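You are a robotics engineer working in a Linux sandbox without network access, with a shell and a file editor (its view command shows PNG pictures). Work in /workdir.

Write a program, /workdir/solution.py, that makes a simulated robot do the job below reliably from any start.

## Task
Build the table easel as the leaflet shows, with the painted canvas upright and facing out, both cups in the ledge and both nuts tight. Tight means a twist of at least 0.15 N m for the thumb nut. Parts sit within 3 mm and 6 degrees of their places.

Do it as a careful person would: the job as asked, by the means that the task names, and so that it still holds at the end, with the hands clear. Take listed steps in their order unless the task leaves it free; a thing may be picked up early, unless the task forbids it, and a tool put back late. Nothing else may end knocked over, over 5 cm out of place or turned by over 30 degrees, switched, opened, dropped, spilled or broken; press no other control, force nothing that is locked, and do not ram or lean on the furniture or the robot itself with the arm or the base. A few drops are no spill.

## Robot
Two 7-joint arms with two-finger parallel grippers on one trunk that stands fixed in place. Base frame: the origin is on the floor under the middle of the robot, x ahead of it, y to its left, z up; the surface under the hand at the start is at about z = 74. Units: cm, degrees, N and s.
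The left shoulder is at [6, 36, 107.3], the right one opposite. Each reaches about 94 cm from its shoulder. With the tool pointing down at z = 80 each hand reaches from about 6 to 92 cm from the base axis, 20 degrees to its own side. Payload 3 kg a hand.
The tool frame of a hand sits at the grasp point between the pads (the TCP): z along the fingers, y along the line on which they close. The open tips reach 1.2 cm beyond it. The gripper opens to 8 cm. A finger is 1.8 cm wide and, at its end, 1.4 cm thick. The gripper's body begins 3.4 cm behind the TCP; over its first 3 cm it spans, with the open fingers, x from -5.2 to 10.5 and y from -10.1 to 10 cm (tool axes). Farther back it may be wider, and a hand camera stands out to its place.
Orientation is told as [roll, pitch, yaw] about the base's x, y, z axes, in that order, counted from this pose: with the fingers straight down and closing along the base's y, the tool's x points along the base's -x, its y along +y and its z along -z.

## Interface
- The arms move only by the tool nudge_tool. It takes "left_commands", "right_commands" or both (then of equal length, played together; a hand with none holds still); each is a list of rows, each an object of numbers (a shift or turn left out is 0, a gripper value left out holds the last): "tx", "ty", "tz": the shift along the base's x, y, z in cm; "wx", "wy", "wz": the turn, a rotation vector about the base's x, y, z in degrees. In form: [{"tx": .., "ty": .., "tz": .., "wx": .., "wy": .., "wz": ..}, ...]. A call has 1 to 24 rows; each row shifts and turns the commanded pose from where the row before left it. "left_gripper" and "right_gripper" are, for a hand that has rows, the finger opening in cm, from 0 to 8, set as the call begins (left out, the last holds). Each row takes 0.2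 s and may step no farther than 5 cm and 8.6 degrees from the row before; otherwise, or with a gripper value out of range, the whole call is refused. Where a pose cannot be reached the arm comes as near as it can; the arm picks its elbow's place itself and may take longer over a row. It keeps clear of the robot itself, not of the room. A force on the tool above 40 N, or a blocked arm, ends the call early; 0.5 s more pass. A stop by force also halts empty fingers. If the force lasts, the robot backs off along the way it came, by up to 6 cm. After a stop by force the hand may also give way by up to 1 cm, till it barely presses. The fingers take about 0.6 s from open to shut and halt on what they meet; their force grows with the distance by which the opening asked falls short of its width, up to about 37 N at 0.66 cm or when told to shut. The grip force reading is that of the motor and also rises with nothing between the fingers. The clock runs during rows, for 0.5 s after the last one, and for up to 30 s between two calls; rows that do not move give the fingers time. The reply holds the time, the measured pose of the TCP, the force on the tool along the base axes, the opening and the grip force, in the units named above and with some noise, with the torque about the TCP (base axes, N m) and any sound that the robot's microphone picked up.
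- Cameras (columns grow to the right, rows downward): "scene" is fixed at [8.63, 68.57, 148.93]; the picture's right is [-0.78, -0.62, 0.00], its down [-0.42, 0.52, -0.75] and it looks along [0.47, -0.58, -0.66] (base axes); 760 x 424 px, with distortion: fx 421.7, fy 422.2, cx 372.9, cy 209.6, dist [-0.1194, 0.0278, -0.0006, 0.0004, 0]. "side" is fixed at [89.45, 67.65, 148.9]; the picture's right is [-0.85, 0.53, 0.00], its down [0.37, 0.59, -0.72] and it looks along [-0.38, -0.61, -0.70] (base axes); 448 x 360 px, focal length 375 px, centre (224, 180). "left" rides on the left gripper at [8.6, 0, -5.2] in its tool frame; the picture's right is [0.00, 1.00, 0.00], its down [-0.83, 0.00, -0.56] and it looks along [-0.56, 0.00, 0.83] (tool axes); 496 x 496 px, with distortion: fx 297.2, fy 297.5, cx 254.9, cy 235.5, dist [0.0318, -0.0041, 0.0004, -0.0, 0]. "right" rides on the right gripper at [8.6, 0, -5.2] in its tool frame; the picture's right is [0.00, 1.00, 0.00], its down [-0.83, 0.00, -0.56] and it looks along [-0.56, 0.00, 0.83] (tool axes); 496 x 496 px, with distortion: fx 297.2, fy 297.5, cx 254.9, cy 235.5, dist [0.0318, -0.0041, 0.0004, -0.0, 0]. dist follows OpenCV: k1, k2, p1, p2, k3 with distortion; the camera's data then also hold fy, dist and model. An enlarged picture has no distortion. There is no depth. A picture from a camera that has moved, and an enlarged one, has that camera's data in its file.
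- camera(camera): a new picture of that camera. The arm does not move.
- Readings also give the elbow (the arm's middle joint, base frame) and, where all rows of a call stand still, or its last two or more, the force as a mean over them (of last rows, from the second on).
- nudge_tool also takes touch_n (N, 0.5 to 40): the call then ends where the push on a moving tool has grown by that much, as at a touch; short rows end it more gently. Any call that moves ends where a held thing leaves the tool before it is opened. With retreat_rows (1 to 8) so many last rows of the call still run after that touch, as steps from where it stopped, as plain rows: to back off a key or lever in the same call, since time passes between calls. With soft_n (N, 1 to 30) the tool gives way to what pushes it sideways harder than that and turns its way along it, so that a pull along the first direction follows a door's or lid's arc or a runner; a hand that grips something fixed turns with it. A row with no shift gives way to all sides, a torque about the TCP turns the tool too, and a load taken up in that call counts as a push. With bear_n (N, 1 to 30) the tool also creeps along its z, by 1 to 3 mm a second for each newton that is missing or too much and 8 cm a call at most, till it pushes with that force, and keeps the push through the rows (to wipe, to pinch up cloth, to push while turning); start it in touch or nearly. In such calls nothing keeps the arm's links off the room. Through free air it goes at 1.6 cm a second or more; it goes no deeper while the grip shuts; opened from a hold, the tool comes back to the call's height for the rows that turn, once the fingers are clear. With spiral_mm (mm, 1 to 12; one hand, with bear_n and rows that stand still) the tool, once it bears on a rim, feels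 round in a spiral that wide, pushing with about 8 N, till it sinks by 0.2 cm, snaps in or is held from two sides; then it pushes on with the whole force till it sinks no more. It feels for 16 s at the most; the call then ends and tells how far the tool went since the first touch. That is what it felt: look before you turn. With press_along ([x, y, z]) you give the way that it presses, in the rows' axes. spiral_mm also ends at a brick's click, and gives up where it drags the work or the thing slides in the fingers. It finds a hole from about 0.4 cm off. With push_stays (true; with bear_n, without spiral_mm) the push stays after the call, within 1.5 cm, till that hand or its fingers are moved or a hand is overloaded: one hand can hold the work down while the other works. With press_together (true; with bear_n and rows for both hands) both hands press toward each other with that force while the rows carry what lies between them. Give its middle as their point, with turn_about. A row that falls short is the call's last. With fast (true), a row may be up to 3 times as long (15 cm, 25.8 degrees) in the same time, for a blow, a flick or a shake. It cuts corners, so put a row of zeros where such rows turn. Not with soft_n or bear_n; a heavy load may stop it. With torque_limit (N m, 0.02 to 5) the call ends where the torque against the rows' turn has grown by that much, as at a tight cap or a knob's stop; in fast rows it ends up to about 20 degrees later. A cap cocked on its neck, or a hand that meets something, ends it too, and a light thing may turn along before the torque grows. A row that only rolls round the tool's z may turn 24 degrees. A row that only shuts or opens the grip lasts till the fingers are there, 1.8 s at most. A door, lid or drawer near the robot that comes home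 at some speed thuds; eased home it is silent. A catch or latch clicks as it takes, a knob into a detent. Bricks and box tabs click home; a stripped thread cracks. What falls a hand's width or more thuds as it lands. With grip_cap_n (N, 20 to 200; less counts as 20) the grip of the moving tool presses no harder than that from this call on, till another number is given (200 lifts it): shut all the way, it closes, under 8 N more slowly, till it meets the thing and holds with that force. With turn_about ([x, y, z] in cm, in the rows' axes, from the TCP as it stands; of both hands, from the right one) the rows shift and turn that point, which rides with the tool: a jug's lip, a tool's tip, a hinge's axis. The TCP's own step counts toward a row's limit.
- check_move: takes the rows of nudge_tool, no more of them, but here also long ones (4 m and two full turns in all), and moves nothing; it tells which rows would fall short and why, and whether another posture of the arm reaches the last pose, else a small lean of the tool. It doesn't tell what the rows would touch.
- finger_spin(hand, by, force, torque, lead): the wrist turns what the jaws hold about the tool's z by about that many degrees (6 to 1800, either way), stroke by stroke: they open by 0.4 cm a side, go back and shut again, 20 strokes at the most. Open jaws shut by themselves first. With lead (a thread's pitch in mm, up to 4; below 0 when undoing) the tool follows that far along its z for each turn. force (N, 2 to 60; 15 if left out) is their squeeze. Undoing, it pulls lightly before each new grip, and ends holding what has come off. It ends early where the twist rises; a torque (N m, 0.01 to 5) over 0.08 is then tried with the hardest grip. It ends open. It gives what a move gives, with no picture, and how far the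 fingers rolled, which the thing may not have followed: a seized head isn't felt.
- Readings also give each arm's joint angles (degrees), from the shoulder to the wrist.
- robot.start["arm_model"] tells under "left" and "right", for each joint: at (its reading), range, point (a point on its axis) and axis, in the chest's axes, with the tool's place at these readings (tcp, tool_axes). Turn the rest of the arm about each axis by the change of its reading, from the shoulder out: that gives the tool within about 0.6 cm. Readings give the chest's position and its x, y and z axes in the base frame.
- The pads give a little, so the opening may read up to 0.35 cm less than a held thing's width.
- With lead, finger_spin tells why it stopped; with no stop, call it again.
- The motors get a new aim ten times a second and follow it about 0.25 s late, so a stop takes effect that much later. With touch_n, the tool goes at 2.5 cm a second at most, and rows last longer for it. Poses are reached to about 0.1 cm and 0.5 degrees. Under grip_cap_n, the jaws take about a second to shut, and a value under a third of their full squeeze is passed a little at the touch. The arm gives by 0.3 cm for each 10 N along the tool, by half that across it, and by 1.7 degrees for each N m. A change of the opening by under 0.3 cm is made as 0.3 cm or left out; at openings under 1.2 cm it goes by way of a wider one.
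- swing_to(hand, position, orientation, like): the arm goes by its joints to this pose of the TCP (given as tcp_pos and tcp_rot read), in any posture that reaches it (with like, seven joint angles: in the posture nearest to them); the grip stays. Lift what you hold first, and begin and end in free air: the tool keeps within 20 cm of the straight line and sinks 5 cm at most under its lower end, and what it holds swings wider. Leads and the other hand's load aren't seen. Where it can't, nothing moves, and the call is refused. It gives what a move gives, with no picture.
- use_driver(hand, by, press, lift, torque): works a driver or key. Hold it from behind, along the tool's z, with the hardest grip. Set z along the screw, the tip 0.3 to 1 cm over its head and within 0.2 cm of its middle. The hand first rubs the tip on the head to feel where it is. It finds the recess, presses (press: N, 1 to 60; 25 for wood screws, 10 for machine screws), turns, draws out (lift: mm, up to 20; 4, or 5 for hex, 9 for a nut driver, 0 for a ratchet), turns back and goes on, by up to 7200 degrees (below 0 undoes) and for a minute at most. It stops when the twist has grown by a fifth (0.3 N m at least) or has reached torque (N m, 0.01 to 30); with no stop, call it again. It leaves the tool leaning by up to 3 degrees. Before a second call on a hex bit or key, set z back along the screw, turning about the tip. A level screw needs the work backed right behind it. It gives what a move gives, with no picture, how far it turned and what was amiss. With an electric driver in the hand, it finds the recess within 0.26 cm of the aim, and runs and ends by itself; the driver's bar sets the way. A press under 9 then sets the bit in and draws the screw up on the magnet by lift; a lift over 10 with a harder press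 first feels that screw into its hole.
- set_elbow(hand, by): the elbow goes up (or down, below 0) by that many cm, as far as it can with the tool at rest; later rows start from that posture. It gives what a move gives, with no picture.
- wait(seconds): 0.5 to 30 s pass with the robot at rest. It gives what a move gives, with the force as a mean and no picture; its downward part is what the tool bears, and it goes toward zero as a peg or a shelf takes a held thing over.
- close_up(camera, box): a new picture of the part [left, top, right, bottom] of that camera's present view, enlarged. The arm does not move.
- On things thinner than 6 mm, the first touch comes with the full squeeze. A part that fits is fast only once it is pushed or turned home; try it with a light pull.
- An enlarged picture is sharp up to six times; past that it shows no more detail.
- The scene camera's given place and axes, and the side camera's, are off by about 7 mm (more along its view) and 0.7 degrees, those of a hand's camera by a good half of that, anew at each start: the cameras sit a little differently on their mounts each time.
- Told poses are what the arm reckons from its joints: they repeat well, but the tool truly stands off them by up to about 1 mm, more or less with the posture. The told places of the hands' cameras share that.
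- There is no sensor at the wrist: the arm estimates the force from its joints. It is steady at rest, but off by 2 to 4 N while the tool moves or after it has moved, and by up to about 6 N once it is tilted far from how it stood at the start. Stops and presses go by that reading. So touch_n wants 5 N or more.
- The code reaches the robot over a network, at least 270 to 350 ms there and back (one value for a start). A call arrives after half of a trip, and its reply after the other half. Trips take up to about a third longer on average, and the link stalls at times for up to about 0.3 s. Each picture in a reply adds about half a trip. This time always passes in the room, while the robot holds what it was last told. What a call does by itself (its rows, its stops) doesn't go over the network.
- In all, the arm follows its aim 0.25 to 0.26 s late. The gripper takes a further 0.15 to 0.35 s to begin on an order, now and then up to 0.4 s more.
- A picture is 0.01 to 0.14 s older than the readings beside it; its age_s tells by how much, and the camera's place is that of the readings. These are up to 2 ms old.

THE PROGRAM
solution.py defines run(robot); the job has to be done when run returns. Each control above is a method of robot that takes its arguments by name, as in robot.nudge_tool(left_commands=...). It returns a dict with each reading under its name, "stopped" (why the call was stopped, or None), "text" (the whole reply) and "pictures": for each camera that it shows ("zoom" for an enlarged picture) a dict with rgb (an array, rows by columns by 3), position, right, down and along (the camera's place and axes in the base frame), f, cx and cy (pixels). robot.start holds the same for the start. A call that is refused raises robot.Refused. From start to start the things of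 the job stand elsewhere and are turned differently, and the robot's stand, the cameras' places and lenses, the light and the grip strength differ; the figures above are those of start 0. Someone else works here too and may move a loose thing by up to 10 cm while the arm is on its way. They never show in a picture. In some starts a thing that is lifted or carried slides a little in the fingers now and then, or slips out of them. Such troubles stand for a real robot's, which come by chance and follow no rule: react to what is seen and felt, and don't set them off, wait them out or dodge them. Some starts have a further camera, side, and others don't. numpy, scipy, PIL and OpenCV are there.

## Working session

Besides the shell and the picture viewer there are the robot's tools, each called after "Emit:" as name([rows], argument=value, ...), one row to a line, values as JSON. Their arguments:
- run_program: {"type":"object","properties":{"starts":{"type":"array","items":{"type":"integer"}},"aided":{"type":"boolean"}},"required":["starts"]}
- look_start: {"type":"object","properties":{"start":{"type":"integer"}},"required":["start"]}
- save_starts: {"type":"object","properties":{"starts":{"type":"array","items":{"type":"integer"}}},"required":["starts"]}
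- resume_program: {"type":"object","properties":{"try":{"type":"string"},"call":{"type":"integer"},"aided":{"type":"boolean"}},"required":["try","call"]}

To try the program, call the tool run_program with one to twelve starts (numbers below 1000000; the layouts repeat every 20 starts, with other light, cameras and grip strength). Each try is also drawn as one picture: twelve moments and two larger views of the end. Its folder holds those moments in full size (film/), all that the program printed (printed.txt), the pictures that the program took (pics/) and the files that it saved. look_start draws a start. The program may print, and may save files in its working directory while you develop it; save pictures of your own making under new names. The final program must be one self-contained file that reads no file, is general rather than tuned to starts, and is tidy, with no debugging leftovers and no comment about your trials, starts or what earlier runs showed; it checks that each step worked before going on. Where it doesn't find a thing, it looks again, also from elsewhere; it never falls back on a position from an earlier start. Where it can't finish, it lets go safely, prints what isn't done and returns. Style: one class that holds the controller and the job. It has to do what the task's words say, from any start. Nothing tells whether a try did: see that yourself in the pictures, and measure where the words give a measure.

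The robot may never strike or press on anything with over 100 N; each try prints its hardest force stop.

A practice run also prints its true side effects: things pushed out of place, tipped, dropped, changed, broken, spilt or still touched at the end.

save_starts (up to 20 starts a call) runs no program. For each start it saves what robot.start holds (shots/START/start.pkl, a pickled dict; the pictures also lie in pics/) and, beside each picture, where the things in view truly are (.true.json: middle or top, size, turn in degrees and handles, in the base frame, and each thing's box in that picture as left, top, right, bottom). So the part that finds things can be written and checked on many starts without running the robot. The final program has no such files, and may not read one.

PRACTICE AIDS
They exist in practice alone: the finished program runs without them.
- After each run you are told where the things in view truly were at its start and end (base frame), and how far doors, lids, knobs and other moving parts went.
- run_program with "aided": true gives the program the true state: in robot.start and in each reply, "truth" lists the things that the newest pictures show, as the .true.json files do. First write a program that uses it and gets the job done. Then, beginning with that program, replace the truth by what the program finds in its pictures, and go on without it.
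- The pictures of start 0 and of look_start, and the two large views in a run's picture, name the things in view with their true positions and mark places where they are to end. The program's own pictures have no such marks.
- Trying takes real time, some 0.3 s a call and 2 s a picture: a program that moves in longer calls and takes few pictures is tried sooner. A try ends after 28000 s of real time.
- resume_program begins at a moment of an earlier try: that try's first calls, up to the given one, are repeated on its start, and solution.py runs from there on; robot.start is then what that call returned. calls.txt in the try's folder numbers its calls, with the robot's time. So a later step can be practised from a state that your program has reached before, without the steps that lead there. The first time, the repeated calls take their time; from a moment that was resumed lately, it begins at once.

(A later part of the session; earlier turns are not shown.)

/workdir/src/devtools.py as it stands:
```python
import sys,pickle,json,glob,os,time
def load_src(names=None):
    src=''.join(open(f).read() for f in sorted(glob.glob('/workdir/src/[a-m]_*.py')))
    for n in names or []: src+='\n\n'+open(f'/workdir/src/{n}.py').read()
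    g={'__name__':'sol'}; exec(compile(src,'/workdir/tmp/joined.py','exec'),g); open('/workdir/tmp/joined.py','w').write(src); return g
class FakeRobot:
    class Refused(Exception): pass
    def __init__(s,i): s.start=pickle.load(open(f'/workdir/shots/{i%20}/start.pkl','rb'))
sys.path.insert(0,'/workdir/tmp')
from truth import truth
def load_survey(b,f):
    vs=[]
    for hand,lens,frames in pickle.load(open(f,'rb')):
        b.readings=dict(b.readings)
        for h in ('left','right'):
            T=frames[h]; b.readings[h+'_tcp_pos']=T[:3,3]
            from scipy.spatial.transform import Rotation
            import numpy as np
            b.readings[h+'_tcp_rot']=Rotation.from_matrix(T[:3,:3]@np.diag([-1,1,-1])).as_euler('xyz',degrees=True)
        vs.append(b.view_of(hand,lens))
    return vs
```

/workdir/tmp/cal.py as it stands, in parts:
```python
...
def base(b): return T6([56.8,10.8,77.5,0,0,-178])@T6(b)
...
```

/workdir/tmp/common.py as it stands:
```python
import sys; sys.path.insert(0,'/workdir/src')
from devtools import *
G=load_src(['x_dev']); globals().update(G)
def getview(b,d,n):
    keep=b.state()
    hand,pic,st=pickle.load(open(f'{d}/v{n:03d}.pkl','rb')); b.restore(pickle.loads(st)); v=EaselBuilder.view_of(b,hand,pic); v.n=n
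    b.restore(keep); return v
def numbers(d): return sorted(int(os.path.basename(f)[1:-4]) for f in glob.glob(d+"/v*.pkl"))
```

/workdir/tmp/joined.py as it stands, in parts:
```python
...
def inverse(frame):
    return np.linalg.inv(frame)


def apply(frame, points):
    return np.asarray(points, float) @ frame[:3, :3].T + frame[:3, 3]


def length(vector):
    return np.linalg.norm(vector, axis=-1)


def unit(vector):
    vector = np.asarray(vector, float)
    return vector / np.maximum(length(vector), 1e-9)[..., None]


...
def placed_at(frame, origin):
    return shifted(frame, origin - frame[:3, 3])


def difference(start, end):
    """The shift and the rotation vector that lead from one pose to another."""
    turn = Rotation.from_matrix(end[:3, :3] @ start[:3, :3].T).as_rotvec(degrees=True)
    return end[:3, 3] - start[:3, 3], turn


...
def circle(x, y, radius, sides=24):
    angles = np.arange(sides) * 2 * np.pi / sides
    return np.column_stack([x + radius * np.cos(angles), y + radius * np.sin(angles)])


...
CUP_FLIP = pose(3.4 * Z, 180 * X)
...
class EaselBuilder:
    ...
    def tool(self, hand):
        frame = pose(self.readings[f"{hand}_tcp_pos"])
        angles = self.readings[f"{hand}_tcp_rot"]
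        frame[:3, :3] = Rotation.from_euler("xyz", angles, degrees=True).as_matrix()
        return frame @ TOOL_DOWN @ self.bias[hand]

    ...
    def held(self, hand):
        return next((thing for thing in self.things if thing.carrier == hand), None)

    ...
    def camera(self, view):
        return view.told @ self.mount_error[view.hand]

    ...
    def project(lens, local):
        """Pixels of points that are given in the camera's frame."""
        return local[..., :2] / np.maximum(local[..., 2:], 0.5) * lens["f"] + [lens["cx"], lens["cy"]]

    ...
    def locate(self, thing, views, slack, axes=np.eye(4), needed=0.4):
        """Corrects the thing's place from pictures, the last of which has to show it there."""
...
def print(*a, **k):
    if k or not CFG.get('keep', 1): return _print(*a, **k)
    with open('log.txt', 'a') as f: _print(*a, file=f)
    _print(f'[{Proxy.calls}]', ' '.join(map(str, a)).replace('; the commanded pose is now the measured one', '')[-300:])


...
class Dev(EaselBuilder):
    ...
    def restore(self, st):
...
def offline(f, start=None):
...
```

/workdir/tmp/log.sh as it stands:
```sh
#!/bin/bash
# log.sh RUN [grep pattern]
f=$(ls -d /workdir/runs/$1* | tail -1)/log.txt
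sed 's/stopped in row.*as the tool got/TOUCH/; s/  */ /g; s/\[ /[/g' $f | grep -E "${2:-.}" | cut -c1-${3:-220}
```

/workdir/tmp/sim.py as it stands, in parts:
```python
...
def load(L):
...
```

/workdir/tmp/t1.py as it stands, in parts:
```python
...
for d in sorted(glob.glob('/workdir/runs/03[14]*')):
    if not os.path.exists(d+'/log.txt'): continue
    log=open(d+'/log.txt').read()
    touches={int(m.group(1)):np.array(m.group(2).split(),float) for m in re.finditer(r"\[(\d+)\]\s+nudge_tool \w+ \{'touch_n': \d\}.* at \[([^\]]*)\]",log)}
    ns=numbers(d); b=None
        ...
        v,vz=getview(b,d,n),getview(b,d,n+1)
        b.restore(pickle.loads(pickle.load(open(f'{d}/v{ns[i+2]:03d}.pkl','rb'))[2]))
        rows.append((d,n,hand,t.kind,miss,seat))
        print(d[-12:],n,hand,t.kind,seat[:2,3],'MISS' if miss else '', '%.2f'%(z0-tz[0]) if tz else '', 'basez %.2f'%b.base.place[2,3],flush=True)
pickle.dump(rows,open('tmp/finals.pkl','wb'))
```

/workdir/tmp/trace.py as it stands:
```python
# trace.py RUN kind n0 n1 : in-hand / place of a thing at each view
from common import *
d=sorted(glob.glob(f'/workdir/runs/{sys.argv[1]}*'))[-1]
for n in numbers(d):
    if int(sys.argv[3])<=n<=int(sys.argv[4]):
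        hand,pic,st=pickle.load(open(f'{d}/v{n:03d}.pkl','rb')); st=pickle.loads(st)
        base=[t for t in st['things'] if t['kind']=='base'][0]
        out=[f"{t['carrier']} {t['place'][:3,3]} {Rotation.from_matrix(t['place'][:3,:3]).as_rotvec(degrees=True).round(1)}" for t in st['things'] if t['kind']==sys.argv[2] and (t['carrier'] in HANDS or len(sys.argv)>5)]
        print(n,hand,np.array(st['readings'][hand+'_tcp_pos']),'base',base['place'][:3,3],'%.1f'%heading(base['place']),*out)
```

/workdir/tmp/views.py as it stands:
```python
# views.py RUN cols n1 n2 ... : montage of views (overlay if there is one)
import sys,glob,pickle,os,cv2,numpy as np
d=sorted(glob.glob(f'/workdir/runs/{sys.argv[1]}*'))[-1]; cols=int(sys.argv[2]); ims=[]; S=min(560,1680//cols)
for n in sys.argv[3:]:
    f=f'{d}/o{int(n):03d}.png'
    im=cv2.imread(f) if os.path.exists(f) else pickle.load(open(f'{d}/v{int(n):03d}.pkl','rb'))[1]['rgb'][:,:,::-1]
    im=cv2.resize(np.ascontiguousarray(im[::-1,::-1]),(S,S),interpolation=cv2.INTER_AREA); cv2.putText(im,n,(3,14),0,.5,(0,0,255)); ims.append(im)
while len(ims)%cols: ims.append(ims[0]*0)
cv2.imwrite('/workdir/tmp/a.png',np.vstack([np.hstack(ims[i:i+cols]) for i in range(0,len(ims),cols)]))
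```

```bash
cd /workdir && export OMP_NUM_THREADS=1 && cat > tmp/t2b.py <<'E'
from common import *
import re
rows=pickle.load(open('tmp/finals.pkl','rb'))
for d,n,hand,kind,miss,seat in rows:
    log=open(d+'/log.txt').read()
    touches={int(m.group(1)):np.array(m.group(2).split(),float) for m in re.finditer(r"\[(\d+)\]\s+nudge_tool \w+ \{'touch_n': \d\}.* at \[([^\]]*)\]",log)}
    ns=numbers(d); i=ns.index(n)
    b=offline(f'{d}/v{n:03d}.pkl')
    vz=getview(b,d,n+1)
    t=b.held(hand); b.verbose=0
    b.locate(t,[vz],[0.15, 0.06, 0.15, 0.4, 2, 0.4],needed=0); inhand=t.place
    T0=b.tool(hand)
    b.restore(pickle.loads(pickle.load(open(f'{d}/v{ns[i+2]:03d}.pkl','rb'))[2]))
    B=b.base.place; T1=b.tool(hand)
    tz=[touches[k] for k in range(n,n+9) if k in touches]
    rel=lambda T:(inverse(B)@T@inhand)[:3,3]-seat[:3,3]
    t=b.held(hand)
    print(d[-3:],n,hand[0],kind[:3],'%+d,%+d'%tuple(seat[:2,3]),'MISS' if miss else '....','calls',ns[i+2]-n,'look',rel(T0),'touch',rel(placed_at(T0,tz[0])) if tz else '','end',rel(T1),'turn',difference(T0,T1)[1].round(1),flush=True)
E
python3 tmp/t2b.py | sort -k4,4 -k3,3 -k5,5 | sed 's/\[ /[/g; s/  */ /g'
```

```text
102 463 l bra +6,+3 .... calls 7 look [-0.06 0.05 1.56] touch [-0.01 0.05 0.06] end [0.04 0.08 0.04] turn [0.1 -0.2 0. ]
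104 510 l bra +6,+3 .... calls 7 look [0. -0.02 1.57] touch [0.02 0.03 0.06] end [0.02 0.07 0.04] turn [0.6 -0.2 -0.7]
124 475 l bra +6,+3 .... calls 7 look [0.04 -0.01 1.64] touch [0.03 0.03 0.05] end [0.05 0.07 0.04] turn [0.2 -0.3 0.3]
125 395 l bra +6,+3 .... calls 7 look [0.04 0.08 1.59] touch [0.05 0.01 0.03] end [0.05 0.07 0.02] turn [0.4 -0.7 -0.2]
127 405 l bra +6,+3 .... calls 7 look [-0.05 0.02 1.58] touch [0.02 0.08 0.05] end [0.02 0.1 0.03] turn [0.2 -0.2 -0.6]
129 411 l bra +6,+3 .... calls 7 look [-0.03 0.09 1.62] touch [-0. 0.13 0.09] end [0.02 0.11 0.07] turn [0.4 1.1 -0.1]
130 412 l bra +6,+3 .... calls 7 look [0. 0.06 1.58] touch [0.04 0.04 0.09] end [0.06 0.08 0.06] turn [0.1 -0.2 -0.4]
131 408 l bra +6,+3 .... calls 7 look [0.03 0.09 1.61] touch [0.02 0.16 0.16] end [0.03 0.13 0.13] turn [0.4 1.3 0.2]
132 380 l bra +6,+3 .... calls 7 look [0.03 0.04 1.56] touch end [0.03 0.06 0.09] turn [0.1 -0.3 -0.1]
133 383 l bra +6,+3 .... calls 7 look [0.05 0.04 1.59] touch [-0. 0.07 0.08] end [0.02 0.1 0.06] turn [0.2 -0.3 0. ]
136 541 l bra +6,+3 .... calls 7 look [0.02 0.03 1.53] touch [-0.02 0.03 0.09] end [0.01 0.07 0.07] turn [0.1 0. -0.1]
101 486 l bra -6,+3 .... calls 7 look [0.04 -0.02 1.61] touch end [0.03 0.08 0.05] turn [0.2 -0.2 0.3]
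103 441 l bra -6,+3 .... calls 7 look [0. 0.04 1.6 ] touch end [0.04 0.09 0.03] turn [0.2 0. -0.1]
106 442 l bra -6,+3 .... calls 7 look [-0.03 0.09 1.58] touch [-0.05 0.05 0.09] end [-0.02 0.07 0.07] turn [0.1 0.3 0.5]
124 543 l bra -6,+3 .... calls 7 look [-0.04 -0.01 1.59] touch [0. 0.09 0.08] end [0.02 0.14 0.06] turn [0.2 0.2 -0.4]
125 446 l bra -6,+3 .... calls 7 look [0.01 -0.02 1.59] touch [0.02 0.08 0.06] end [0. 0.13 0.04] turn [0.6 -0.3 -0.1]
127 456 l bra -6,+3 .... calls 7 look [0.04 0.05 1.59] touch [-0.05 0.01 0.08] end [-0.05 0.05 0.06] turn [0.2 -0.2 -0. ]
129 480 l bra -6,+3 .... calls 7 look [0.04 -0.06 1.63] touch [-0.04 0.03 0.1 ] end [-0.05 0.06 0.08] turn [-0.1 -0.4 -0. ]
130 463 l bra -6,+3 .... calls 7 look [0. -0.03 1.6 ] touch [-0.04 0.07 0.06] end [-0.01 0.1 0.03] turn [-0.3 0. 0.2]
131 460 l bra -6,+3 .... calls 7 look [-0.01 -0.01 1.62] touch end [0.08 0.09 0.03] turn [0.2 -0.3 -0.5]
132 450 l bra -6,+3 .... calls 7 look [-0.03 -0.03 1.67] touch [0.01 0.06 0.04] end [-0. 0.1 0.03] turn [0.1 -0. -0.2]
133 451 l bra -6,+3 .... calls 7 look [0.04 0.03 1.58] touch [0.03 0.02 0.05] end [0.03 0.07 0.04] turn [0.4 -0.3 0. ]
136 592 l bra -6,+3 .... calls 7 look [0.02 -0.08 1.57] touch end [0.07 0.06 0.03] turn [0.2 -0.4 -0. ]
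101 412 r bra +6,+3 .... calls 7 look [-0.05 0.15 1.56] touch [-0.01 0.15 0.1 ] end [-0.03 0.14 0.08] turn [-0.2 1.1 -0.1]
103 375 r bra +6,+3 .... calls 7 look [-0.01 0.02 1.58] touch end [-0.03 0.1 0.04] turn [0.2 -0.2 -0. ]
106 392 r bra +6,+3 .... calls 7 look [-0.05 -0.02 1.58] touch [0.01 0.05 0.1 ] end [-0.02 0.1 0.07] turn [0.1 -0.6 0.1]
101 298 r bra +6,-3 .... calls 7 look [-0.03 0.15 1.69] touch [-0.01 0.03 0.1 ] end [-0.06 0.01 0.07] turn [0.5 0.6 0. ]
102 319 r bra +6,-3 .... calls 7 look [-0.07 0.12 1.61] touch [-0.04 0.04 0.13] end [-0.06 0.01 0.09] turn [0. 1.4 0.4]
103 271 r bra +6,-3 .... calls 7 look [0.08 0.08 1.64] touch end [-0.04 0. 0.07] turn [0.2 1.2 -0. ]
104 408 r bra +6,-3 .... calls 7 look [0.01 0.12 1.61] touch end [-0. 0.03 0.06] turn [0. 0.5 0.2]
106 286 r bra +6,-3 .... calls 7 look [-0.05 0.06 1.63] touch [0. 0.04 0.08] end [-0.01 0.01 0.05] turn [0.2 0.8 -0.1]
124 288 r bra +6,-3 .... calls 7 look [0.03 0.1 1.64] touch [-0.02 0.05 0.06] end [-0.03 0.04 0.04] turn [-0.1 0.7 0.1]
125 288 r bra +6,-3 .... calls 7 look [0.04 0.12 1.58] touch [-0.02 -0.01 0.09] end [-0.07 0.01 0.06] turn [0. 0.5 0.1]
127 302 r bra +6,-3 .... calls 7 look [0.02 0.01 1.62] touch [-0.03 -0.02 0.1 ] end [-0.05 -0.01 0.08] turn [-0. -0.1 0.3]
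129 305 r bra +6,-3 .... calls 7 look [-0.03 0.12 1.59] touch end [-0.04 0.06 0.05] turn [0.2 1.9 0.3]
130 308 r bra +6,-3 .... calls 7 look [0.03 0.1 1.63] touch end [-0.08 -0. 0.04] turn [0.3 0.8 0.5]
131 302 r bra +6,-3 .... calls 7 look [0.02 0.05 1.63] touch end [-0.03 0.01 0.02] turn [0.8 1.2 -0.5]
132 279 r bra +6,-3 MISS calls 8 look [-0. 0.1 1.64] touch [-0.01 0.01 0.91] end [-0.16 -0.38 -0.01] turn [0.5 0.4 0.2]
133 280 r bra +6,-3 MISS calls 8 look [-0.01 -0.02 1.64] touch [-0.04 -0.11 0.9 ] end [-0.06 -0.01 0.05] turn [-0.4 0.2 -0.1]
136 379 r bra +6,-3 .... calls 7 look [0.08 0.08 1.64] touch [-0.01 0.05 0.04] end [-0.05 0.03 0.03] turn [0.1 0.8 0.1]
101 351 r bra -6,-3 .... calls 7 look [0.02 0.07 1.66] touch end [-0.08 -0.01 0.09] turn [0.4 -0.2 -0.4]
102 409 r bra -6,-3 .... calls 7 look [0.01 0.15 1.59] touch [-0.03 0.06 0.11] end [-0.08 0.03 0.06] turn [0.3 1.7 0.5]
103 323 r bra -6,-3 .... calls 7 look [-0.02 0.06 1.59] touch end [-0.07 0.04 0.05] turn [0.1 0.5 0.1]
104 461 r bra -6,-3 .... calls 7 look [-0.04 0.11 1.59] touch end [-0.06 0. 0.06] turn [0.7 2.9 -0.1]
106 339 r bra -6,-3 .... calls 7 look [-0.02 0.08 1.56] touch end [-0.03 0.06 0.08] turn [-0.3 0.4 -0. ]
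124 341 r bra -6,-3 MISS calls 8 look [0.03 0.07 1.6 ] touch [-0.05 -0.01 0.96] end [0.83 -0.42 0.06] turn [-0.1 0.1 1.8]
124 404 r bra -6,-3 .... calls 7 look [0.02 -0.01 1.67] touch [-0.02 -0.02 0.08] end [-0.1 -0.01 0.08] turn [0.1 0.3 0.2]
125 343 r bra -6,-3 .... calls 7 look [-0.01 0.11 1.64] touch [-0.03 0.03 0.08] end [-0.09 0.03 0.06] turn [0.2 1.3 -0.3]
127 356 r bra -6,-3 .... calls 7 look [-0. 0.14 1.62] touch end [-0.05 0.05 0.07] turn [0.2 0.1 0.6]
129 358 r bra -6,-3 .... calls 7 look [-0.05 0.12 1.61] touch end [-0.05 0.03 0.09] turn [0.3 1.8 0.2]
130 362 r bra -6,-3 .... calls 7 look [0.01 -0.02 1.58] touch [-0.05 0.03 0.07] end [-0.07 -0.02 0.05] turn [-0.1 1.1 0.4]
131 358 r bra -6,-3 .... calls 7 look [0. 0.12 1.57] touch end [-0.1 -0.02 0.05] turn [0.3 0.8 0.5]
132 333 r bra -6,-3 .... calls 5 look [-0.01 0.12 1.57] touch end [-0.05 0.04 0.04] turn [-0.1 0.5 0. ]
133 334 r bra -6,-3 .... calls 7 look [-0.01 0.14 1.61] touch end [-0.09 0.01 0.07] turn [0.2 1.5 -0.2]
136 491 r bra -6,-3 .... calls 7 look [0.01 0.2 1.61] touch end [-0.04 0.01 0.04] turn [0.2 0.9 0.3]
101 184 r str +0,-7 .... calls 7 look [0.07 0. 1.65] touch end [-0. -0. 0.04] turn [-0.4 -0.4 -0.4]
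102 168 r str +0,-7 .... calls 7 look [-0.04 0.05 1.62] touch [-0.03 0.04 0.13] end [-0.05 0.05 0.11] turn [0.3 -0.5 -0.2]
103 160 r str +0,-7 .... calls 7 look [-0.07 0.01 1.61] touch [-0.04 -0.02 0.14] end [-0.06 -0.02 0.14] turn [0. 0. -0.2]
104 174 r str +0,-7 .... calls 7 look [-0.04 0.04 1.64] touch [-0.02 -0.03 0.14] end [-0.03 -0.03 0.13] turn [0. 0.2 -0.2]
105 148 r str +0,-7 .... calls 7 look [-0.01 0.06 1.63] touch [-0.02 -0.02 0.11] end [-0.04 -0.01 0.09] turn [-0.1 0.3 0.4]
106 175 r str +0,-7 .... calls 7 look [-0.02 -0.02 1.53] touch end [-0.04 -0.02 0.03] turn [-0.4 0. 0.2]
122 168 r str +0,-7 MISS calls 8 look [0.21 -0.02 1.62] touch [0.05 0.06 0.98] end [0.23 -0.97 -0.02] turn [-0. -0.4 -1.8]
122 232 r str +0,-7 MISS calls 8 look [-0. 0.01 1.53] touch [-0.05 -0.03 1.15] end [-0.29 0.01 1.09] turn [0.3 -0.2 -0.1]
122 258 r str +0,-7 MISS calls 8 look [-0.02 0.01 1.67] touch [-0.03 0.12 1.09] end [-0.17 0.08 1.04] turn [0.4 -0.1 -0.1]
122 284 r str +0,-7 MISS calls 8 look [-0.05 -0.03 1.61] touch [-0.05 0.04 1.07] end [-0.27 0.13 1.03] turn [-0.1 0.1 -0. ]
124 173 r str +0,-7 .... calls 7 look [-0.01 -0.03 1.61] touch [0. 0. 0.06] end [-0. 0.02 0.06] turn [-0.5 -0.1 -0.3]
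125 150 r str +0,-7 .... calls 7 look [-0.08 0.03 1.59] touch [-0.04 0.01 0.13] end [-0.07 0.02 0.12] turn [0.5 0. -0.2]
127 191 r str +0,-7 .... calls 7 look [0.03 0.01 1.63] touch end [-0.04 0.05 0.04] turn [0. -0.1 -0.1]
129 148 r str +0,-7 .... calls 7 look [-0.07 0.01 1.56] touch end [-0.08 0.01 0.07] turn [0.2 -0.3 0.1]
130 193 r str +0,-7 MISS calls 8 look [0.15 -0.01 1.64] touch [-0.07 0.01 1.11] end [0.15 0. 0.12] turn [-0.2 -0.3 -0.1]
131 185 r str +0,-7 .... calls 7 look [-0.01 -0.01 1.63] touch [-0.01 -0.02 0.08] end [-0.03 0.01 0.05] turn [-0.2 -0.3 -0. ]
132 161 r str +0,-7 MISS calls 8 look [0.05 -0.04 1.62] touch [-0.05 0.02 0.99] end [0.01 0.01 0.07] turn [-0.5 0.1 -0.2]
133 171 r str +0,-7 .... calls 7 look [-0.02 0. 1.61] touch end [-0.09 0.01 0.02] turn [-0.1 -0.2 -0.2]
136 169 r str +0,-7 .... calls 7 look [0.01 0.01 1.62] touch [-0.05 0.01 0.04] end [-0.07 0.02 0.03] turn [-0.3 -0.1 -0.1]
101 217 l upr +6,+0 .... calls 7 look [-0. -0.03 2.17] touch [0.04 -0.01 0.03] end [-0.02 0.03 0.02] turn [0.2 -0.1 0.3]
102 200 l upr +6,+0 .... calls 7 look [0.04 -0.06 2.16] touch [0.08 -0.08 -0. ] end [0.03 -0.03 -0.01] turn [0.1 -0.2 -0.1]
103 192 l upr +6,+0 .... calls 6 look [0.04 0. 2.2 ] touch [0. -0.03 0.04] end [0.04 0.02 0.03] turn [-0.2 0.1 -0.1]
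104 207 l upr +6,+0 .... calls 7 look [-0.05 0.03 2.2 ] touch [-0.02 0.09 0.05] end [-0.01 0.09 0.04] turn [0.1 0.4 0. ]
105 181 l upr +6,+0 .... calls 7 look [0.01 0.16 2.23] touch end [0.02 0.11 0.08] turn [0.2 1.4 0.4]
106 207 l upr +6,+0 .... calls 7 look [-0.03 0.04 2.21] touch end [0.04 0.04 0.01] turn [-0.4 0.2 0.1]
124 207 l upr +6,+0 .... calls 7 look [-0.02 0.02 2.15] touch [-0.07 0.02 0.05] end [-0.05 0.03 0.06] turn [0.1 0.2 0.4]
125 183 l upr +6,+0 .... calls 7 look [-0.02 0. 2.23] touch end [0.08 -0.01 -0.01] turn [-0. 0.3 -0.2]
127 223 l upr +6,+0 .... calls 7 look [0.02 -0.02 2.19] touch [0.03 -0.04 0.04] end [0.02 -0.02 0.02] turn [0. -0.1 0.1]
129 182 l upr +6,+0 .... calls 7 look [-0.02 -0.06 2.17] touch [-0.01 0.05 0.04] end [-0. 0.06 0.05] turn [0. 0.4 -0.2]
130 227 l upr +6,+0 .... calls 7 look [0.02 0. 2.16] touch [-0.05 0.03 0.02] end [-0.05 0.05 0. ] turn [0. -0. -0.5]
131 219 l upr +6,+0 .... calls 7 look [-0.03 0.07 2.25] touch end [-0.04 0.04 0.05] turn [0.5 0.8 -0.3]
132 196 l upr +6,+0 .... calls 7 look [0.04 0.02 2.16] touch [-0.02 0.02 0.12] end [0.01 0.09 0.1 ] turn [-0.1 -0.2 -0. ]
133 203 l upr +6,+0 .... calls 7 look [-0.04 -0.01 2.16] touch [-0.03 0.03 0.06] end [0.03 0.08 0.05] turn [-0.5 -0.2 -0.2]
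136 203 l upr +6,+0 .... calls 7 look [-0.05 0.01 2.2 ] touch end [0.01 0.05 0.04] turn [-0.2 -0.2 -0.2]
101 247 l upr -6,+0 .... calls 7 look [-0.1 -0.03 2.26] touch [-0.05 0.02 0.06] end [0.02 0.03 0.06] turn [-0.5 0. 0.1]
102 229 l upr -6,+0 .... calls 7 look [-0.02 0.02 2.22] touch [0.02 -0.02 0.01] end [0.07 0.03 -0. ] turn [-0.4 -0.2 0.5]
103 221 l upr -6,+0 .... calls 7 look [-0.06 0.04 2.19] touch [-0.05 0.05 0.05] end [0.01 0.06 0.04] turn [-0.2 0.5 -0.1]
104 302 l upr -6,+0 .... calls 7 look [-0. 0.02 2.2 ] touch [0.07 -0.04 0.04] end [0.02 -0. 0.05] turn [0.3 0.1 -0.2]
106 236 l upr -6,+0 MISS calls 8 look [0.09 0.06 2.22] touch [0.05 0.08 1.46] end [0.06 0.11 -0.21] turn [-0.1 -0. 0.7]
124 238 l upr -6,+0 .... calls 7 look [0.08 -0.02 2.19] touch [0.01 0.03 0.01] end [-0.04 0.04 0.01] turn [0.5 0.2 0. ]
125 238 l upr -6,+0 .... calls 7 look [0.11 -0.03 2.23] touch end [-0.05 -0.02 0.02] turn [0.4 0.5 0.2]
127 253 l upr -6,+0 .... calls 7 look [0.03 -0.02 2.18] touch end [0.03 0.06 0.02] turn [-0.2 0.7 0.4]
129 254 l upr -6,+0 .... calls 7 look [0. -0.08 2.28] touch [0. 0.01 0.01] end [-0.01 0.05 0. ] turn [-0.1 -0.3 -0.2]
130 258 l upr -6,+0 .... calls 7 look [-0.02 0.04 2.17] touch [-0.07 -0.03 0.04] end [-0.01 -0.02 0.04] turn [-0.2 0.2 -0. ]
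131 251 l upr -6,+0 .... calls 7 look [-0.02 -0.02 2.18] touch end [0.01 0.09 0.06] turn [0.4 -0.1 -0.2]
132 228 l upr -6,+0 .... calls 7 look [0.04 -0.04 2.17] touch end [0.02 -0.01 -0.01] turn [-0.1 -0.2 -0.1]
133 232 l upr -6,+0 .... calls 5 look [-0.04 0.05 2.21] touch [-0.06 0.05 0.01] end [0.01 -0. 0.01] turn [-0.5 0.3 -0.6]
136 280 r upr -6,+0 .... calls 7 look [-0.01 -0.05 2.26] touch end [-0.05 0.01 -0.02] turn [-0.3 0.1 -0.3]
```

```bash
cd /workdir && bash tmp/log.sh 034_start136 . 190 | sed -n '/== 2 /,/== 6 /p;/== 12 /,$p' | grep -v "TOUCH\|inspect"; bash tmp/log.sh 034_start127 . 190 | head -12;  bash tmp/log.sh 034_start131 . 190 | grep -B6 -A3 Trouble
```

```text
[213] == 2 cpu 62
[213] take upright left at [43.3 47.2 76.5] z [-0.02 0.5 -0.87] x [-0.03 0.87 0.5 ]
[217] fit upright@None v217 sup [0.] n=0 d [0. 0. 0.] [0. 0. 0.] sd 
[217] fit upright@None v217 sup [0.] n=0 d [0. 0. 0.] [0. 0. 0.] sd 
[217] fit upright@None v217 sup [0.] n=0 d [0. 0. 0.] [0. 0. 0.] sd 
Trouble: the upright is not where it was expected.
[217] free_hands
[241] take upright left at [52.1 38.8 76.5] z [0. 0. -1.] x [0.13 0.99 0. ]
[255] take upright right at [50.2 6. 105.6] z [-0.11 0.97 -0.23] x [-0.41 -0.26 -0.88]
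[290] == 3 cpu 74
[294] take brace left at [42. -17.5 76.4] z [0.01 -0.21 -0.98] x [-0.03 0.98 -0.21]
[298] fit brace@None v298 sup [0.26] n=24 d [0.09 -0.06 -0.08] [1. -1.2 1.6] sd [0.01 0.04 0.03]
[305] fit brace@left v305 sup [0.4] n=36 d [0.18 0.09 -0.13] [-0.1 -0.3 -0.1] sd [0.02 0.01 0.01]
[308] take brace right at [51.2 -5. 108.9] z [-0.3 0.76 -0.58] x [0.93 0.11 -0.34]
[312] fit brace@left v312 sup [0.18] n=7 d [-0. -0.05 -0.04] [-0.1 0. 0.4] sd [0.13 0.01 0.16]
[324] fit brace@right v324 sup [0.3] n=13 d [0.03 0.01 -0.04] [0. 0.7 -0.1] sd [0.01 0.02 0.01]
Trouble: the right hand did not arrive (out of reach).
[327] free_hands
[359] take brace right at [49.3 -18. 77.2] z [-0.34 0.76 -0.56] x [-0.23 0.51 0.83]
[369] fit brace@right v369 sup [0.17] n=7 d [-0.01 0. 0.04] [0.1 0.5 0. ] sd [0.02 0.02 0.01]
[389] == 4 cpu 87
[393] take brace left at [41.7 -9.7 76.4] z [0.01 -0.21 -0.98] x [-0.03 0.98 -0.21]
[397] fit brace@None v397 sup [0.49] n=46 d [0.11 0.16 0.05] [0.1 0.1 0.5] sd [0.01 0.03 0.03]
[407] take brace right at [51.2 -4.9 108.8] z [-0.3 0.76 -0.58] x [0.93 0.11 -0.34]
[411] fit brace@left v411 sup [0.14] n=5 d [-0.07 0.04 -0.02] [0.3 0.1 0.2] sd [0.12 0.01 0.16]
[413] fit brace@left v413 sup [1. 0.34] n=50 d [0. -0.01 0. ] [0.1 0. -0. ] sd [0.02 0. 0.02]
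Trouble: the brace is not where it was expected.
[413] free_hands
[422] fit brace@left v422 sup [0.2] n=17 d [0.09 0.02 -0.03] [0.2 -0.6 -0.1] sd [0.03 0.01 0.02]
[451] take brace left at [45. -14.1 76.4] z [-0.07 -0.19 -0.98] x [0.35 0.92 -0.2 ]
[465] take brace right at [51.1 -4.9 108.9] z [-0.29 0.77 -0.57] x [0.94 0.1 -0.34]
[469] fit brace@left v469 sup [0.1] n=3 d [-0.05 0. -0. ] [0. 0.1 -0.1] sd [0.13 0.01 0.16]
[481] fit brace@right v481 sup [0.27] n=12 d [0.03 0.04 -0.03] [0.1 0.4 -0. ] sd [0.01 0.02 0.01]
[501] == 5 cpu 106
[501] take brace right at [41.1 5.7 76.4] z [0.01 -0.21 -0.98] x [-0.03 0.98 -0.21]
[506] fit brace@None v506 sup [0.36] n=33 d [0.05 0.08 0.13] [0.5 -0. 1.1] sd [0.02 0.04 0.04]
[513] fit brace@right v513 sup [0.37] n=31 d [-0.01 -0.01 -0.01] [-0.3 -0.5 0.2] sd [0.03 0.01 0.02]
[518] take brace left at [52.3 -3.1 102.2] z [-0.25 -0.76 -0.6 ] x [-0.86 -0.11 0.5 ]
[551] == 6 cpu 115
[837] == 12 cpu 151
[839] take cup right at [56.5 -16.4 77.8] z [-0.47 -0.15 -0.87] x [0.83 0.25 -0.49]
[850] fit cup@right v850 sup [0.46] n=29 d [0.05 0.08 0.02] [0.4 2.1 -0.3] sd [0.01 0.01 0.02]
[856] fit base@None v856 sup [0.75 0. ] n=54 d [0.14 -0.13 0.04] [-0. -0.1 0.3] sd [0.01 0.02 0.01]
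[860] fit base@None v860 sup [0.76 0. 0.78 0. ] n=107 d [-0.01 0.01 -0. ] [-0. -0.1 -0. ] sd [0.03 0.03 0.03]
[863] fit base@None v862 sup [0.77 0. 0.79 0. 0.79] n=160 d [-0. -0.01 -0. ] [-0. -0.1 -0. ] sd [0.02 0.02 0.02]
[872] == 13 cpu 156
[874] take cup left at [56.4 45.5 77.5] z [-0.71 -0.03 -0.71] x [0.71 0.03 -0.71]
[878] fit cup@None v878 sup [0.24] n=23 d [-0.02 0.02 -0.01] [1.8 -1.3 -1.5] sd [0.03 0.01 0.01]
[880] fit cup@None v880 sup [0.74 0.5 ] n=110 d [-0.02 -0.01 -0.01] [-0. 0.1 -0.4] sd [0.01 0. 0. ]
[880] fit cup@None v880 sup [0.73 0.49] n=109 d [-0.03 -0.01 -0.01] [-0.1 0.1 -1. ] sd [0.01 0. 0. ]
[893] take cup left at [56.9 56.1 76.5] z [0.59 -0.3 -0.74] x [0.66 -0.34 0.67]
[897] fit cup@None v897 sup [0.49] n=48 d [-0.04 -0.04 -0.03] [-0.2 -1. 0.4] sd [0.01 0. 0.02]
[899] fit cup@None v899 sup [0.57 0.4 ] n=88 d [-0.01 0. 0.04] [0.2 -0.4 0.1] sd [0. 0. 0.01]
[899] fit cup@None v899 sup [0.57 0.4 ] n=88 d [-0.01 0. 0.04] [0.2 -0.4 0.1] sd [0. 0. 0.01]
Trouble: the cup is not where it was expected.
[899] free_hands
[930] take cup left at [58.9 55.1 76.7] z [-0.58 0.3 -0.76] x [-0.68 0.35 0.65]
[946] fit base@None v946 sup [0.74 0. ] n=23 d [0.02 -0.13 -0.2 ] [-0. 0. 0.4] sd [0.3 0.05 0.04]
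[950] fit base@None v950 sup [0.8 0. 0.71 0.75] n=45 d [0.01 -0.11 -0.06] [-0. -0. -0.2] sd [0.1 0.04 0.04]
[953] fit base@None v952 sup [0.79 0. 0.75 0.25 0.73] n=59 d [0. -0.04 -0.01] [-0. -0. -0.1] sd [0.05 0.03 0.03]
[962] fit cup@base v962 sup [0.49] n=25 d [-0.01 -0.18 0.12] [1.5 2.9 -0.1] sd [0.06 0.1 0.02]
[962] == 14 cpu 192
[962] free_hands
FINISHED
[22] fit board@None v19 sup [0.65 0.5 0.66 0.62 0.32 0.83] n=195 d [-0.07 0.34 0. ] [0. -0. 0.3] sd [0.02 0.02 0.02]
[22] fit board@None v19 sup [0.45 0.53 0.66 0.56 0.71 0.84] n=205 d [-0.01 0.34 0. ] [0. -0. 0.4] sd [0.02 0.02 0.02]
[39] fit base@None v39 sup [0.47 0.98 0.97 0.26 0.18] n=778 d [0.13 0.48 -0.54] [1.5 -0.3 -0. ] sd [0.02 0.02 0.09]
Trouble: the views of the base disagree.
[39] free_hands
[111] board [58.1 16.7 74.4]; leaflet [93.1 13. 87.2]; canvas [70.1 -5. 82.3]; base [47.8 17.3 76.2]; ledge [70.3 45.7 75.8]; rail [61.8 -4.7 75.8]; upright [45.6 41.9 75.7]; upright [50.6 4
[111] == -1 cpu 45
[111] take nut right at [54.6 3.1 76.3] z [0. -0. -1.] x [1. 0. 0.]
[127] nudge_tool right {'touch_n': 5} -> TOUCH F [0.2, 1.7, 2.9] at [54.52 0.56 76.57] op 2.4
[129] take base right at [47.8 17.3 76.4] z [0.01 0. -1. ] x [0.04 -1. -0. ]
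[144] nudge_tool right {'touch_n': 5} -> TOUCH F [1.3, 1.2, -1.1] at [53.56 19.5 76.45] op 3.19
[152] == 0 cpu 49
[108] nudge_tool right {'touch_n': 5} -> TOUCH F [1.4, 1.7, -2.8] at [51.52 25.07 76.56] op 3.18
[116] == 0 cpu 45
[116] take stretcher left at [44.5 47.9 76.6] z [-0. -0.57 -0.82] x [-0.01 -0.82 0.57]
[121] fit stretcher@None v121 sup [0.7 0. ] n=80 d [-0. -0. 0.] [0.1 0. 0. ] sd [0.01 0.01 0.02]
[121] fit stretcher@None v121 sup [0.7 0. ] n=80 d [-0. -0. 0.] [0.1 0. 0. ] sd [0.01 0.01 0.02]
[121] fit stretcher@None v121 sup [0.7 0. ] n=80 d [-0. -0. 0.01] [0.1 0. 0. ] sd [0.01 0.01 0.03]
Trouble: the stretcher is not where it was expected.
[121] free_hands
[145] fit upright@None v131 sup [0.81 0.57 0. ] n=121 d [0.02 -0.01 -0.04] [0.6 0.9 -0.2] sd [0.03 0.03 0.04]
[145] fit brace@None v145 sup [0.93 0. 0.63] n=115 d [0.07 -0.08 -0. ] [0.2 0.3 -0.3] sd [0.03 0.03 0.05]
--
[727] fit base@None v726 sup [0.73 0. 0.76 0. 0.77] n=155 d [-0.01 -0. -0.01] [-0. -0.1 -0. ] sd [0.02 0.02 0.02]
[736] inspect cup [0. -0.04 -0.12] [0. -2.2 -0.1]
[736] == 13 cpu 139
[736] take cup right at [66.8 10.8 75.6] z [-0.01 0. -1. ] x [-1. 0. 0.01]
[749] nudge_tool right {} -> stopped in row 13 (right hand): the held thing left the tool; the commanded pose is now the measured one F [0.1, -0.3, 0.1] at [48.88 -3.99 79. ] op 0.0
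[749] text: ["right joints allow a turn about the tool's z of: [120.0, -290.0]", 'heard: thud', 'stopped in row 13 (right hand): the held thing left the tool; the commanded pose is now the m
Trouble: the right hand did not arrive (stopped in row 13 (right hand): the held thing left the tool; the commanded pose is now the measured one).
[749] free_hands
[782] take cup left at [43.5 -1.8 76.3] z [0.01 -0.01 -1. ] x [-0.76 0.65 -0.01]
[793] fit cup@left v793 sup [0.47] n=57 d [-0.02 -0.06 0.02] [-0. 0. 1.5] sd [0.01 0. 0. ]
```

```bash
cd /workdir && python3 tmp/views.py 034_start136 4 312 411 413 469 878 880 897 899; sed -n '322,329p' runs/034_start136/calls.txt; export OMP_NUM_THREADS=1; python3 tmp/trace.py 034_start136 brace 305 340
```

```text
322 657.6 s nudge_tool
323 661.8 s swing_to
324 662.2 s close_up
325 663.0 s check_move
326 668.7 s nudge_tool
327 671.6 s nudge_tool
328 673.1 s nudge_tool
329 674.9 s check_move
[0] 305 left [ 42.21 -17.3   80.41] base [51.91 22.42 74.99] -87.9 left [ 0.8  -0.05  0.67] [-113.5   -0.   139.7]
[0] 308 left [ 51.62  -3.05 108.06] base [51.91 22.42 74.99] -87.9 left [0.73 0.06 0.68] [-113.9    0.6  139.1]
[0] 312 right [ 53.52 -11.03 113.32] base [51.91 22.42 74.99] -87.9 left [0.75 0.06 0.66] [-114.     1.3  139.1]
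[0] 314 right [ 52.04  -8.01 110.77] base [51.91 22.42 74.99] -87.9 left [ 0.66 -0.04  0.93] [-113.8    0.7  139.1]
[0] 324 right [ 50.98  -5.3  108.82] base [51.91 22.42 74.99] -87.9 right [ 1.38 -0.    2.46] [ 108.  -108.   -32.9]
[0] 332 right [ 49.13 -17.98  78.74] base [51.91 22.42 74.99] -87.9 right [1.43 0.16 2.41] [ 107.5 -107.8  -33.7]
```

View /workdir/tmp/a.png

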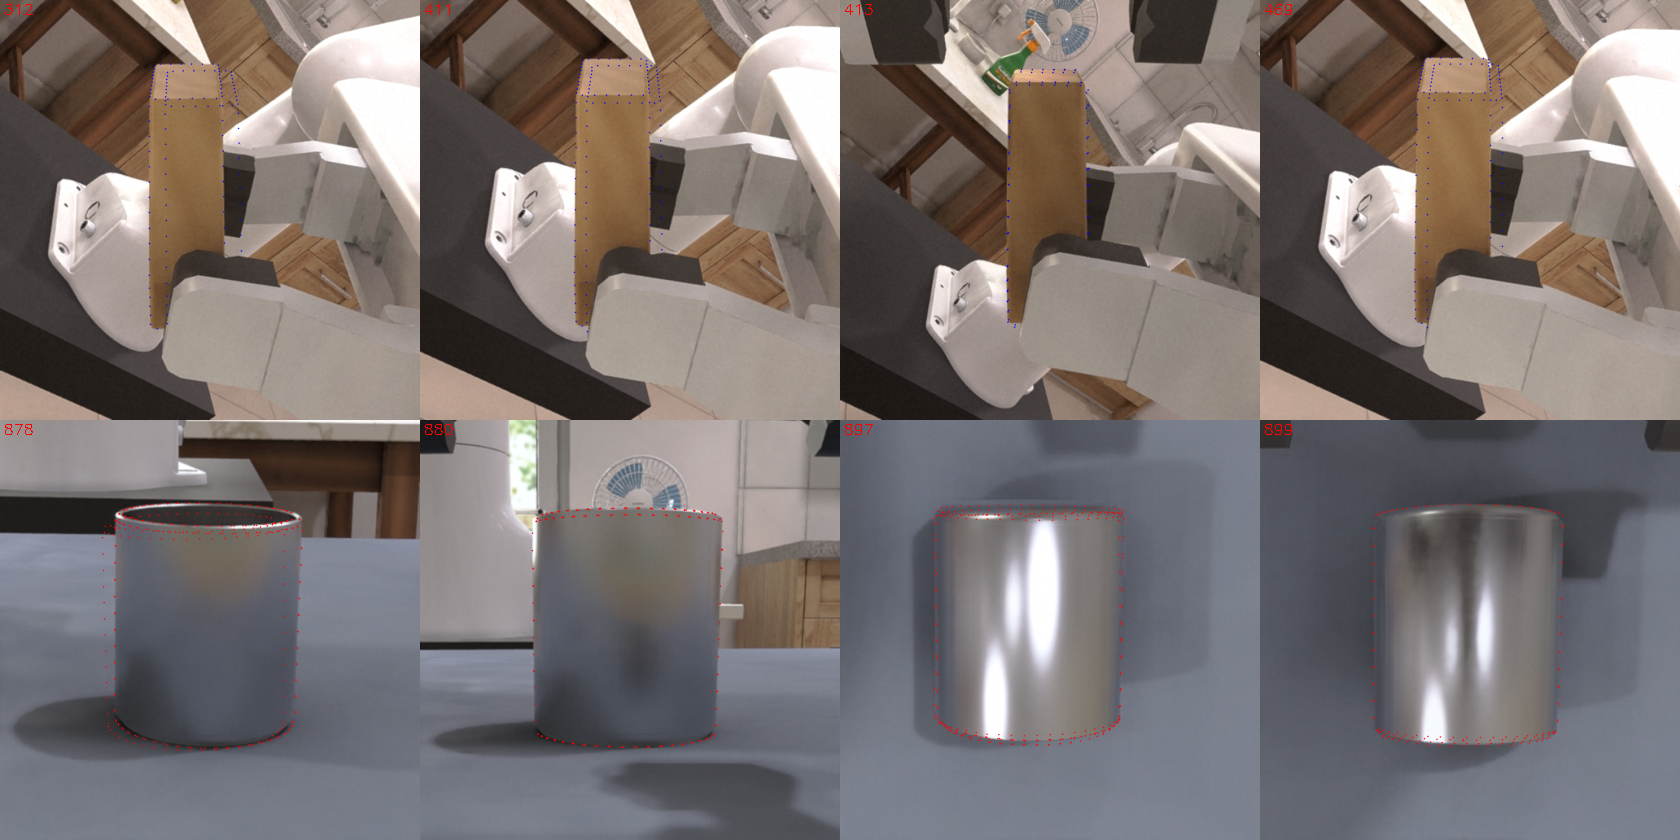

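```bash
cd /workdir && cat tmp/cupb.py tmp/cupm.py; export OMP_NUM_THREADS=1; cat > tmp/t1.py <<'E'
from common import *
d='/workdir/runs/034_start136'; last=None
for n in numbers(d):
    hand,pic,st=pickle.load(open(f'{d}/v{n:03d}.pkl','rb')); st=pickle.loads(st)
    c=[(apply(t['place'],[0,0,1.7]).round().tolist(),t['place'][:3,2].round(1).tolist()) for t in st['things'] if t['kind']=='cup' and t['carrier'] is None]
    if c!=last: print(n,c)
    last=c
E
python3 tmp/t1.py
```

```text
from common import *
rng=np.random.default_rng(1)
for d in sorted(glob.glob('/workdir/runs/03[12]*'))[int(sys.argv[1])::2]:
    i=int(d.split('_start')[1]); b=offline(d+'/state_-1.pkl'); b.verbose=0
    last=pickle.load(open(d+'/state_-1.pkl','rb'))[0]['n']
    b.things=[t for t in b.things if t.kind!='cup']
    cups=[np.array(t['centre']) for t in truth(i%20) if t['name']=='dipper cup']; done=set(); out=[]; false=[]
    for n in numbers(d):
        if not 58<n<=last: continue
        v=getview(b,d,n); cam=b.camera(v)
        if v.lens['f']<500: continue
        ray=cam[:3,:3]@np.array([(v.warm.shape[1]/2-v.lens['cx'])/v.lens['f'],(v.warm.shape[0]/2-v.lens['cy'])/v.lens['f'],1]); p=cam[:3,3]+ray*(76.5-cam[2,3])/ray[2]
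        k=np.argmin([length((c-p)[:2]) for c in cups])
        if length((cups[k]-p)[:2])>3:
            if len(false)<6: false.append(round(float(b.best_cup(np.array([*p[:2],74]),v).support),2))
            continue
        if k in done: continue
        done.add(k); r=[]
        for a in range(4):
            s=cups[k]+1.6*np.array([np.cos(a*1.57+.3),np.sin(a*1.57+.3),0])
            f=b.best_cup(s,v); e=length(apply(f.place,SHAPES['cup'].middle)-cups[k])
            r.append('%.2f%s'%(f.support,'' if e<.5 else '(%.1f)'%e))
        out.append(' '.join(r))
    print(i,' | '.join(out),'false',false,flush=True)
import sys; sys.path.insert(0,'src')
from devtools import *
import numpy as np, cv2
ims=[]
for s in (0,3,11,12,13,19):
    d=f'runs/026_start{s}'
    T=[t for t in truth(s) if 'cup' in t['name']]
    print(s,[(t['name'],t['centre'],t.get('size'),t.get('turn')) for t in T])
    for spot,score,ns in pickle.load(open(d+'/cups.pkl','rb')):
        if min(np.linalg.norm(np.array(t['centre'][:2])-spot[:2]) for t in T)<3:
            print('   ',spot.round(1),ns)
            for n in ns:
                im=pickle.load(open(f'{d}/v{n:03d}.pkl','rb'))[1]['rgb'][:,:,::-1]
                im=cv2.resize(np.ascontiguousarray(im[::-1,::-1]),(200,200),interpolation=cv2.INTER_AREA); cv2.putText(im,f'{s}:{n}',(3,14),0,.5,(0,0,255)); ims.append(im)
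cols=9
while len(ims)%cols: ims.append(ims[0]*0)
cv2.imwrite('/workdir/tmp/a.png',np.vstack([np.hstack(ims[i:i+cols]) for i in range(0,len(ims),cols)]))
[0] 5 []
[0] 69 [([56.0, -16.0, 77.0], [-0.0, 0.0, 1.0])]
[0] 75 [([56.0, -16.0, 77.0], [-0.0, 0.0, 1.0]), ([40.0, 21.0, 77.0], [0.0, -0.0, -1.0])]
[0] 82 [([56.0, -16.0, 77.0], [-0.0, 0.0, 1.0])]
[0] 94 [([56.0, -16.0, 77.0], [-0.0, 0.0, 1.0]), ([56.0, 46.0, 77.0], [0.0, 0.0, -1.0])]
[0] 845 [([57.0, -16.0, 77.0], [0.0, -0.0, 1.0]), ([56.0, 46.0, 77.0], [0.0, 0.0, -1.0])]
[0] 850 [([56.0, 46.0, 77.0], [0.0, 0.0, -1.0])]
[0] 880 [([57.0, 46.0, 77.0], [-0.0, 0.0, -1.0])]
[0] 885 []
[0] 897 [([58.0, 56.0, 76.0], [-0.9, 0.5, 0.0])]
[0] 899 [([58.0, 56.0, 77.0], [-0.9, 0.5, -0.0])]
[0] 905 []
[0] 933 [([58.0, 56.0, 76.0], [0.9, -0.5, 0.0])]
[0] 935 [([58.0, 56.0, 77.0], [0.9, -0.5, -0.0])]
[0] 940 []
```

```bash
cd /workdir && export OMP_NUM_THREADS=1; cat > tmp/t1.py <<'E'
from common import *
ims=[]; data=[]
for d in sorted(glob.glob('/workdir/runs/03[0-4]*')):
    ns=numbers(d); prev=[]; b=None
    for i,n in enumerate(ns):
        st=pickle.loads(pickle.load(open(f'{d}/v{n:03d}.pkl','rb'))[2])
        c=[t for t in st['things'] if t['kind']=='cup']
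        if len(c)>len(prev) and i:
            place=c[-1]['place']
            if c[-1]['carrier'] is None:
                b=b or offline(f'{d}/v{n:03d}.pkl'); b.restore(st); v=getview(b,d,ns[i-1]); cam=b.camera(v)
                sight=unit(cam[:3,3]-apply(place,[0,0,1.7])); said=sight@place[:3,2]>0
                if not said: place=place@CUP_FLIP
                disc = [(x, y, 3.4) for radius in (0.4, 0.8, 1.15) for x, y in circle(0, 0, radius)]
                px = b.project(v.lens, apply(inverse(cam) @ place, disc))
                values = ndimage.map_coordinates(v.brightness, px.T[::-1], order=1) + 5
                s=np.log(values).std() * np.median(v.brightness) / values.mean()
                im=np.ascontiguousarray(v.lens['rgb'][:,:,::-1]); 
                mid=b.project(v.lens,apply(inverse(cam)@place,[0,0,2.4])); r=2.6*v.lens['f']/length(cam[:3,3]-place[:3,3])
                im=cv2.resize(cv2.getRectSubPix(im,(int(2*r),)*2,tuple(map(float,mid))),(150,150),interpolation=cv2.INTER_AREA)[::-1,::-1].copy()
                cv2.putText(im,f'{d[-3:]}:{ns[i-1]} {s:.2f}',(2,12),0,.45,(0,0,255)); cv2.putText(im,'%.2f'%abs(sight@place[:3,2]),(2,146),0,.45,(0,0,255)); ims.append(im); data.append((d,ns[i-1],place))
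        prev=c
pickle.dump(data,open('tmp/mouths.pkl','wb'))
cols=11
while len(ims)%cols: ims.append(ims[0]*0)
cv2.imwrite('/workdir/tmp/a.png',np.vstack([np.hstack(ims[i:i+cols]) for i in range(0,len(ims),cols)]))
E
python3 tmp/t1.py
```

```text
(no output)
```

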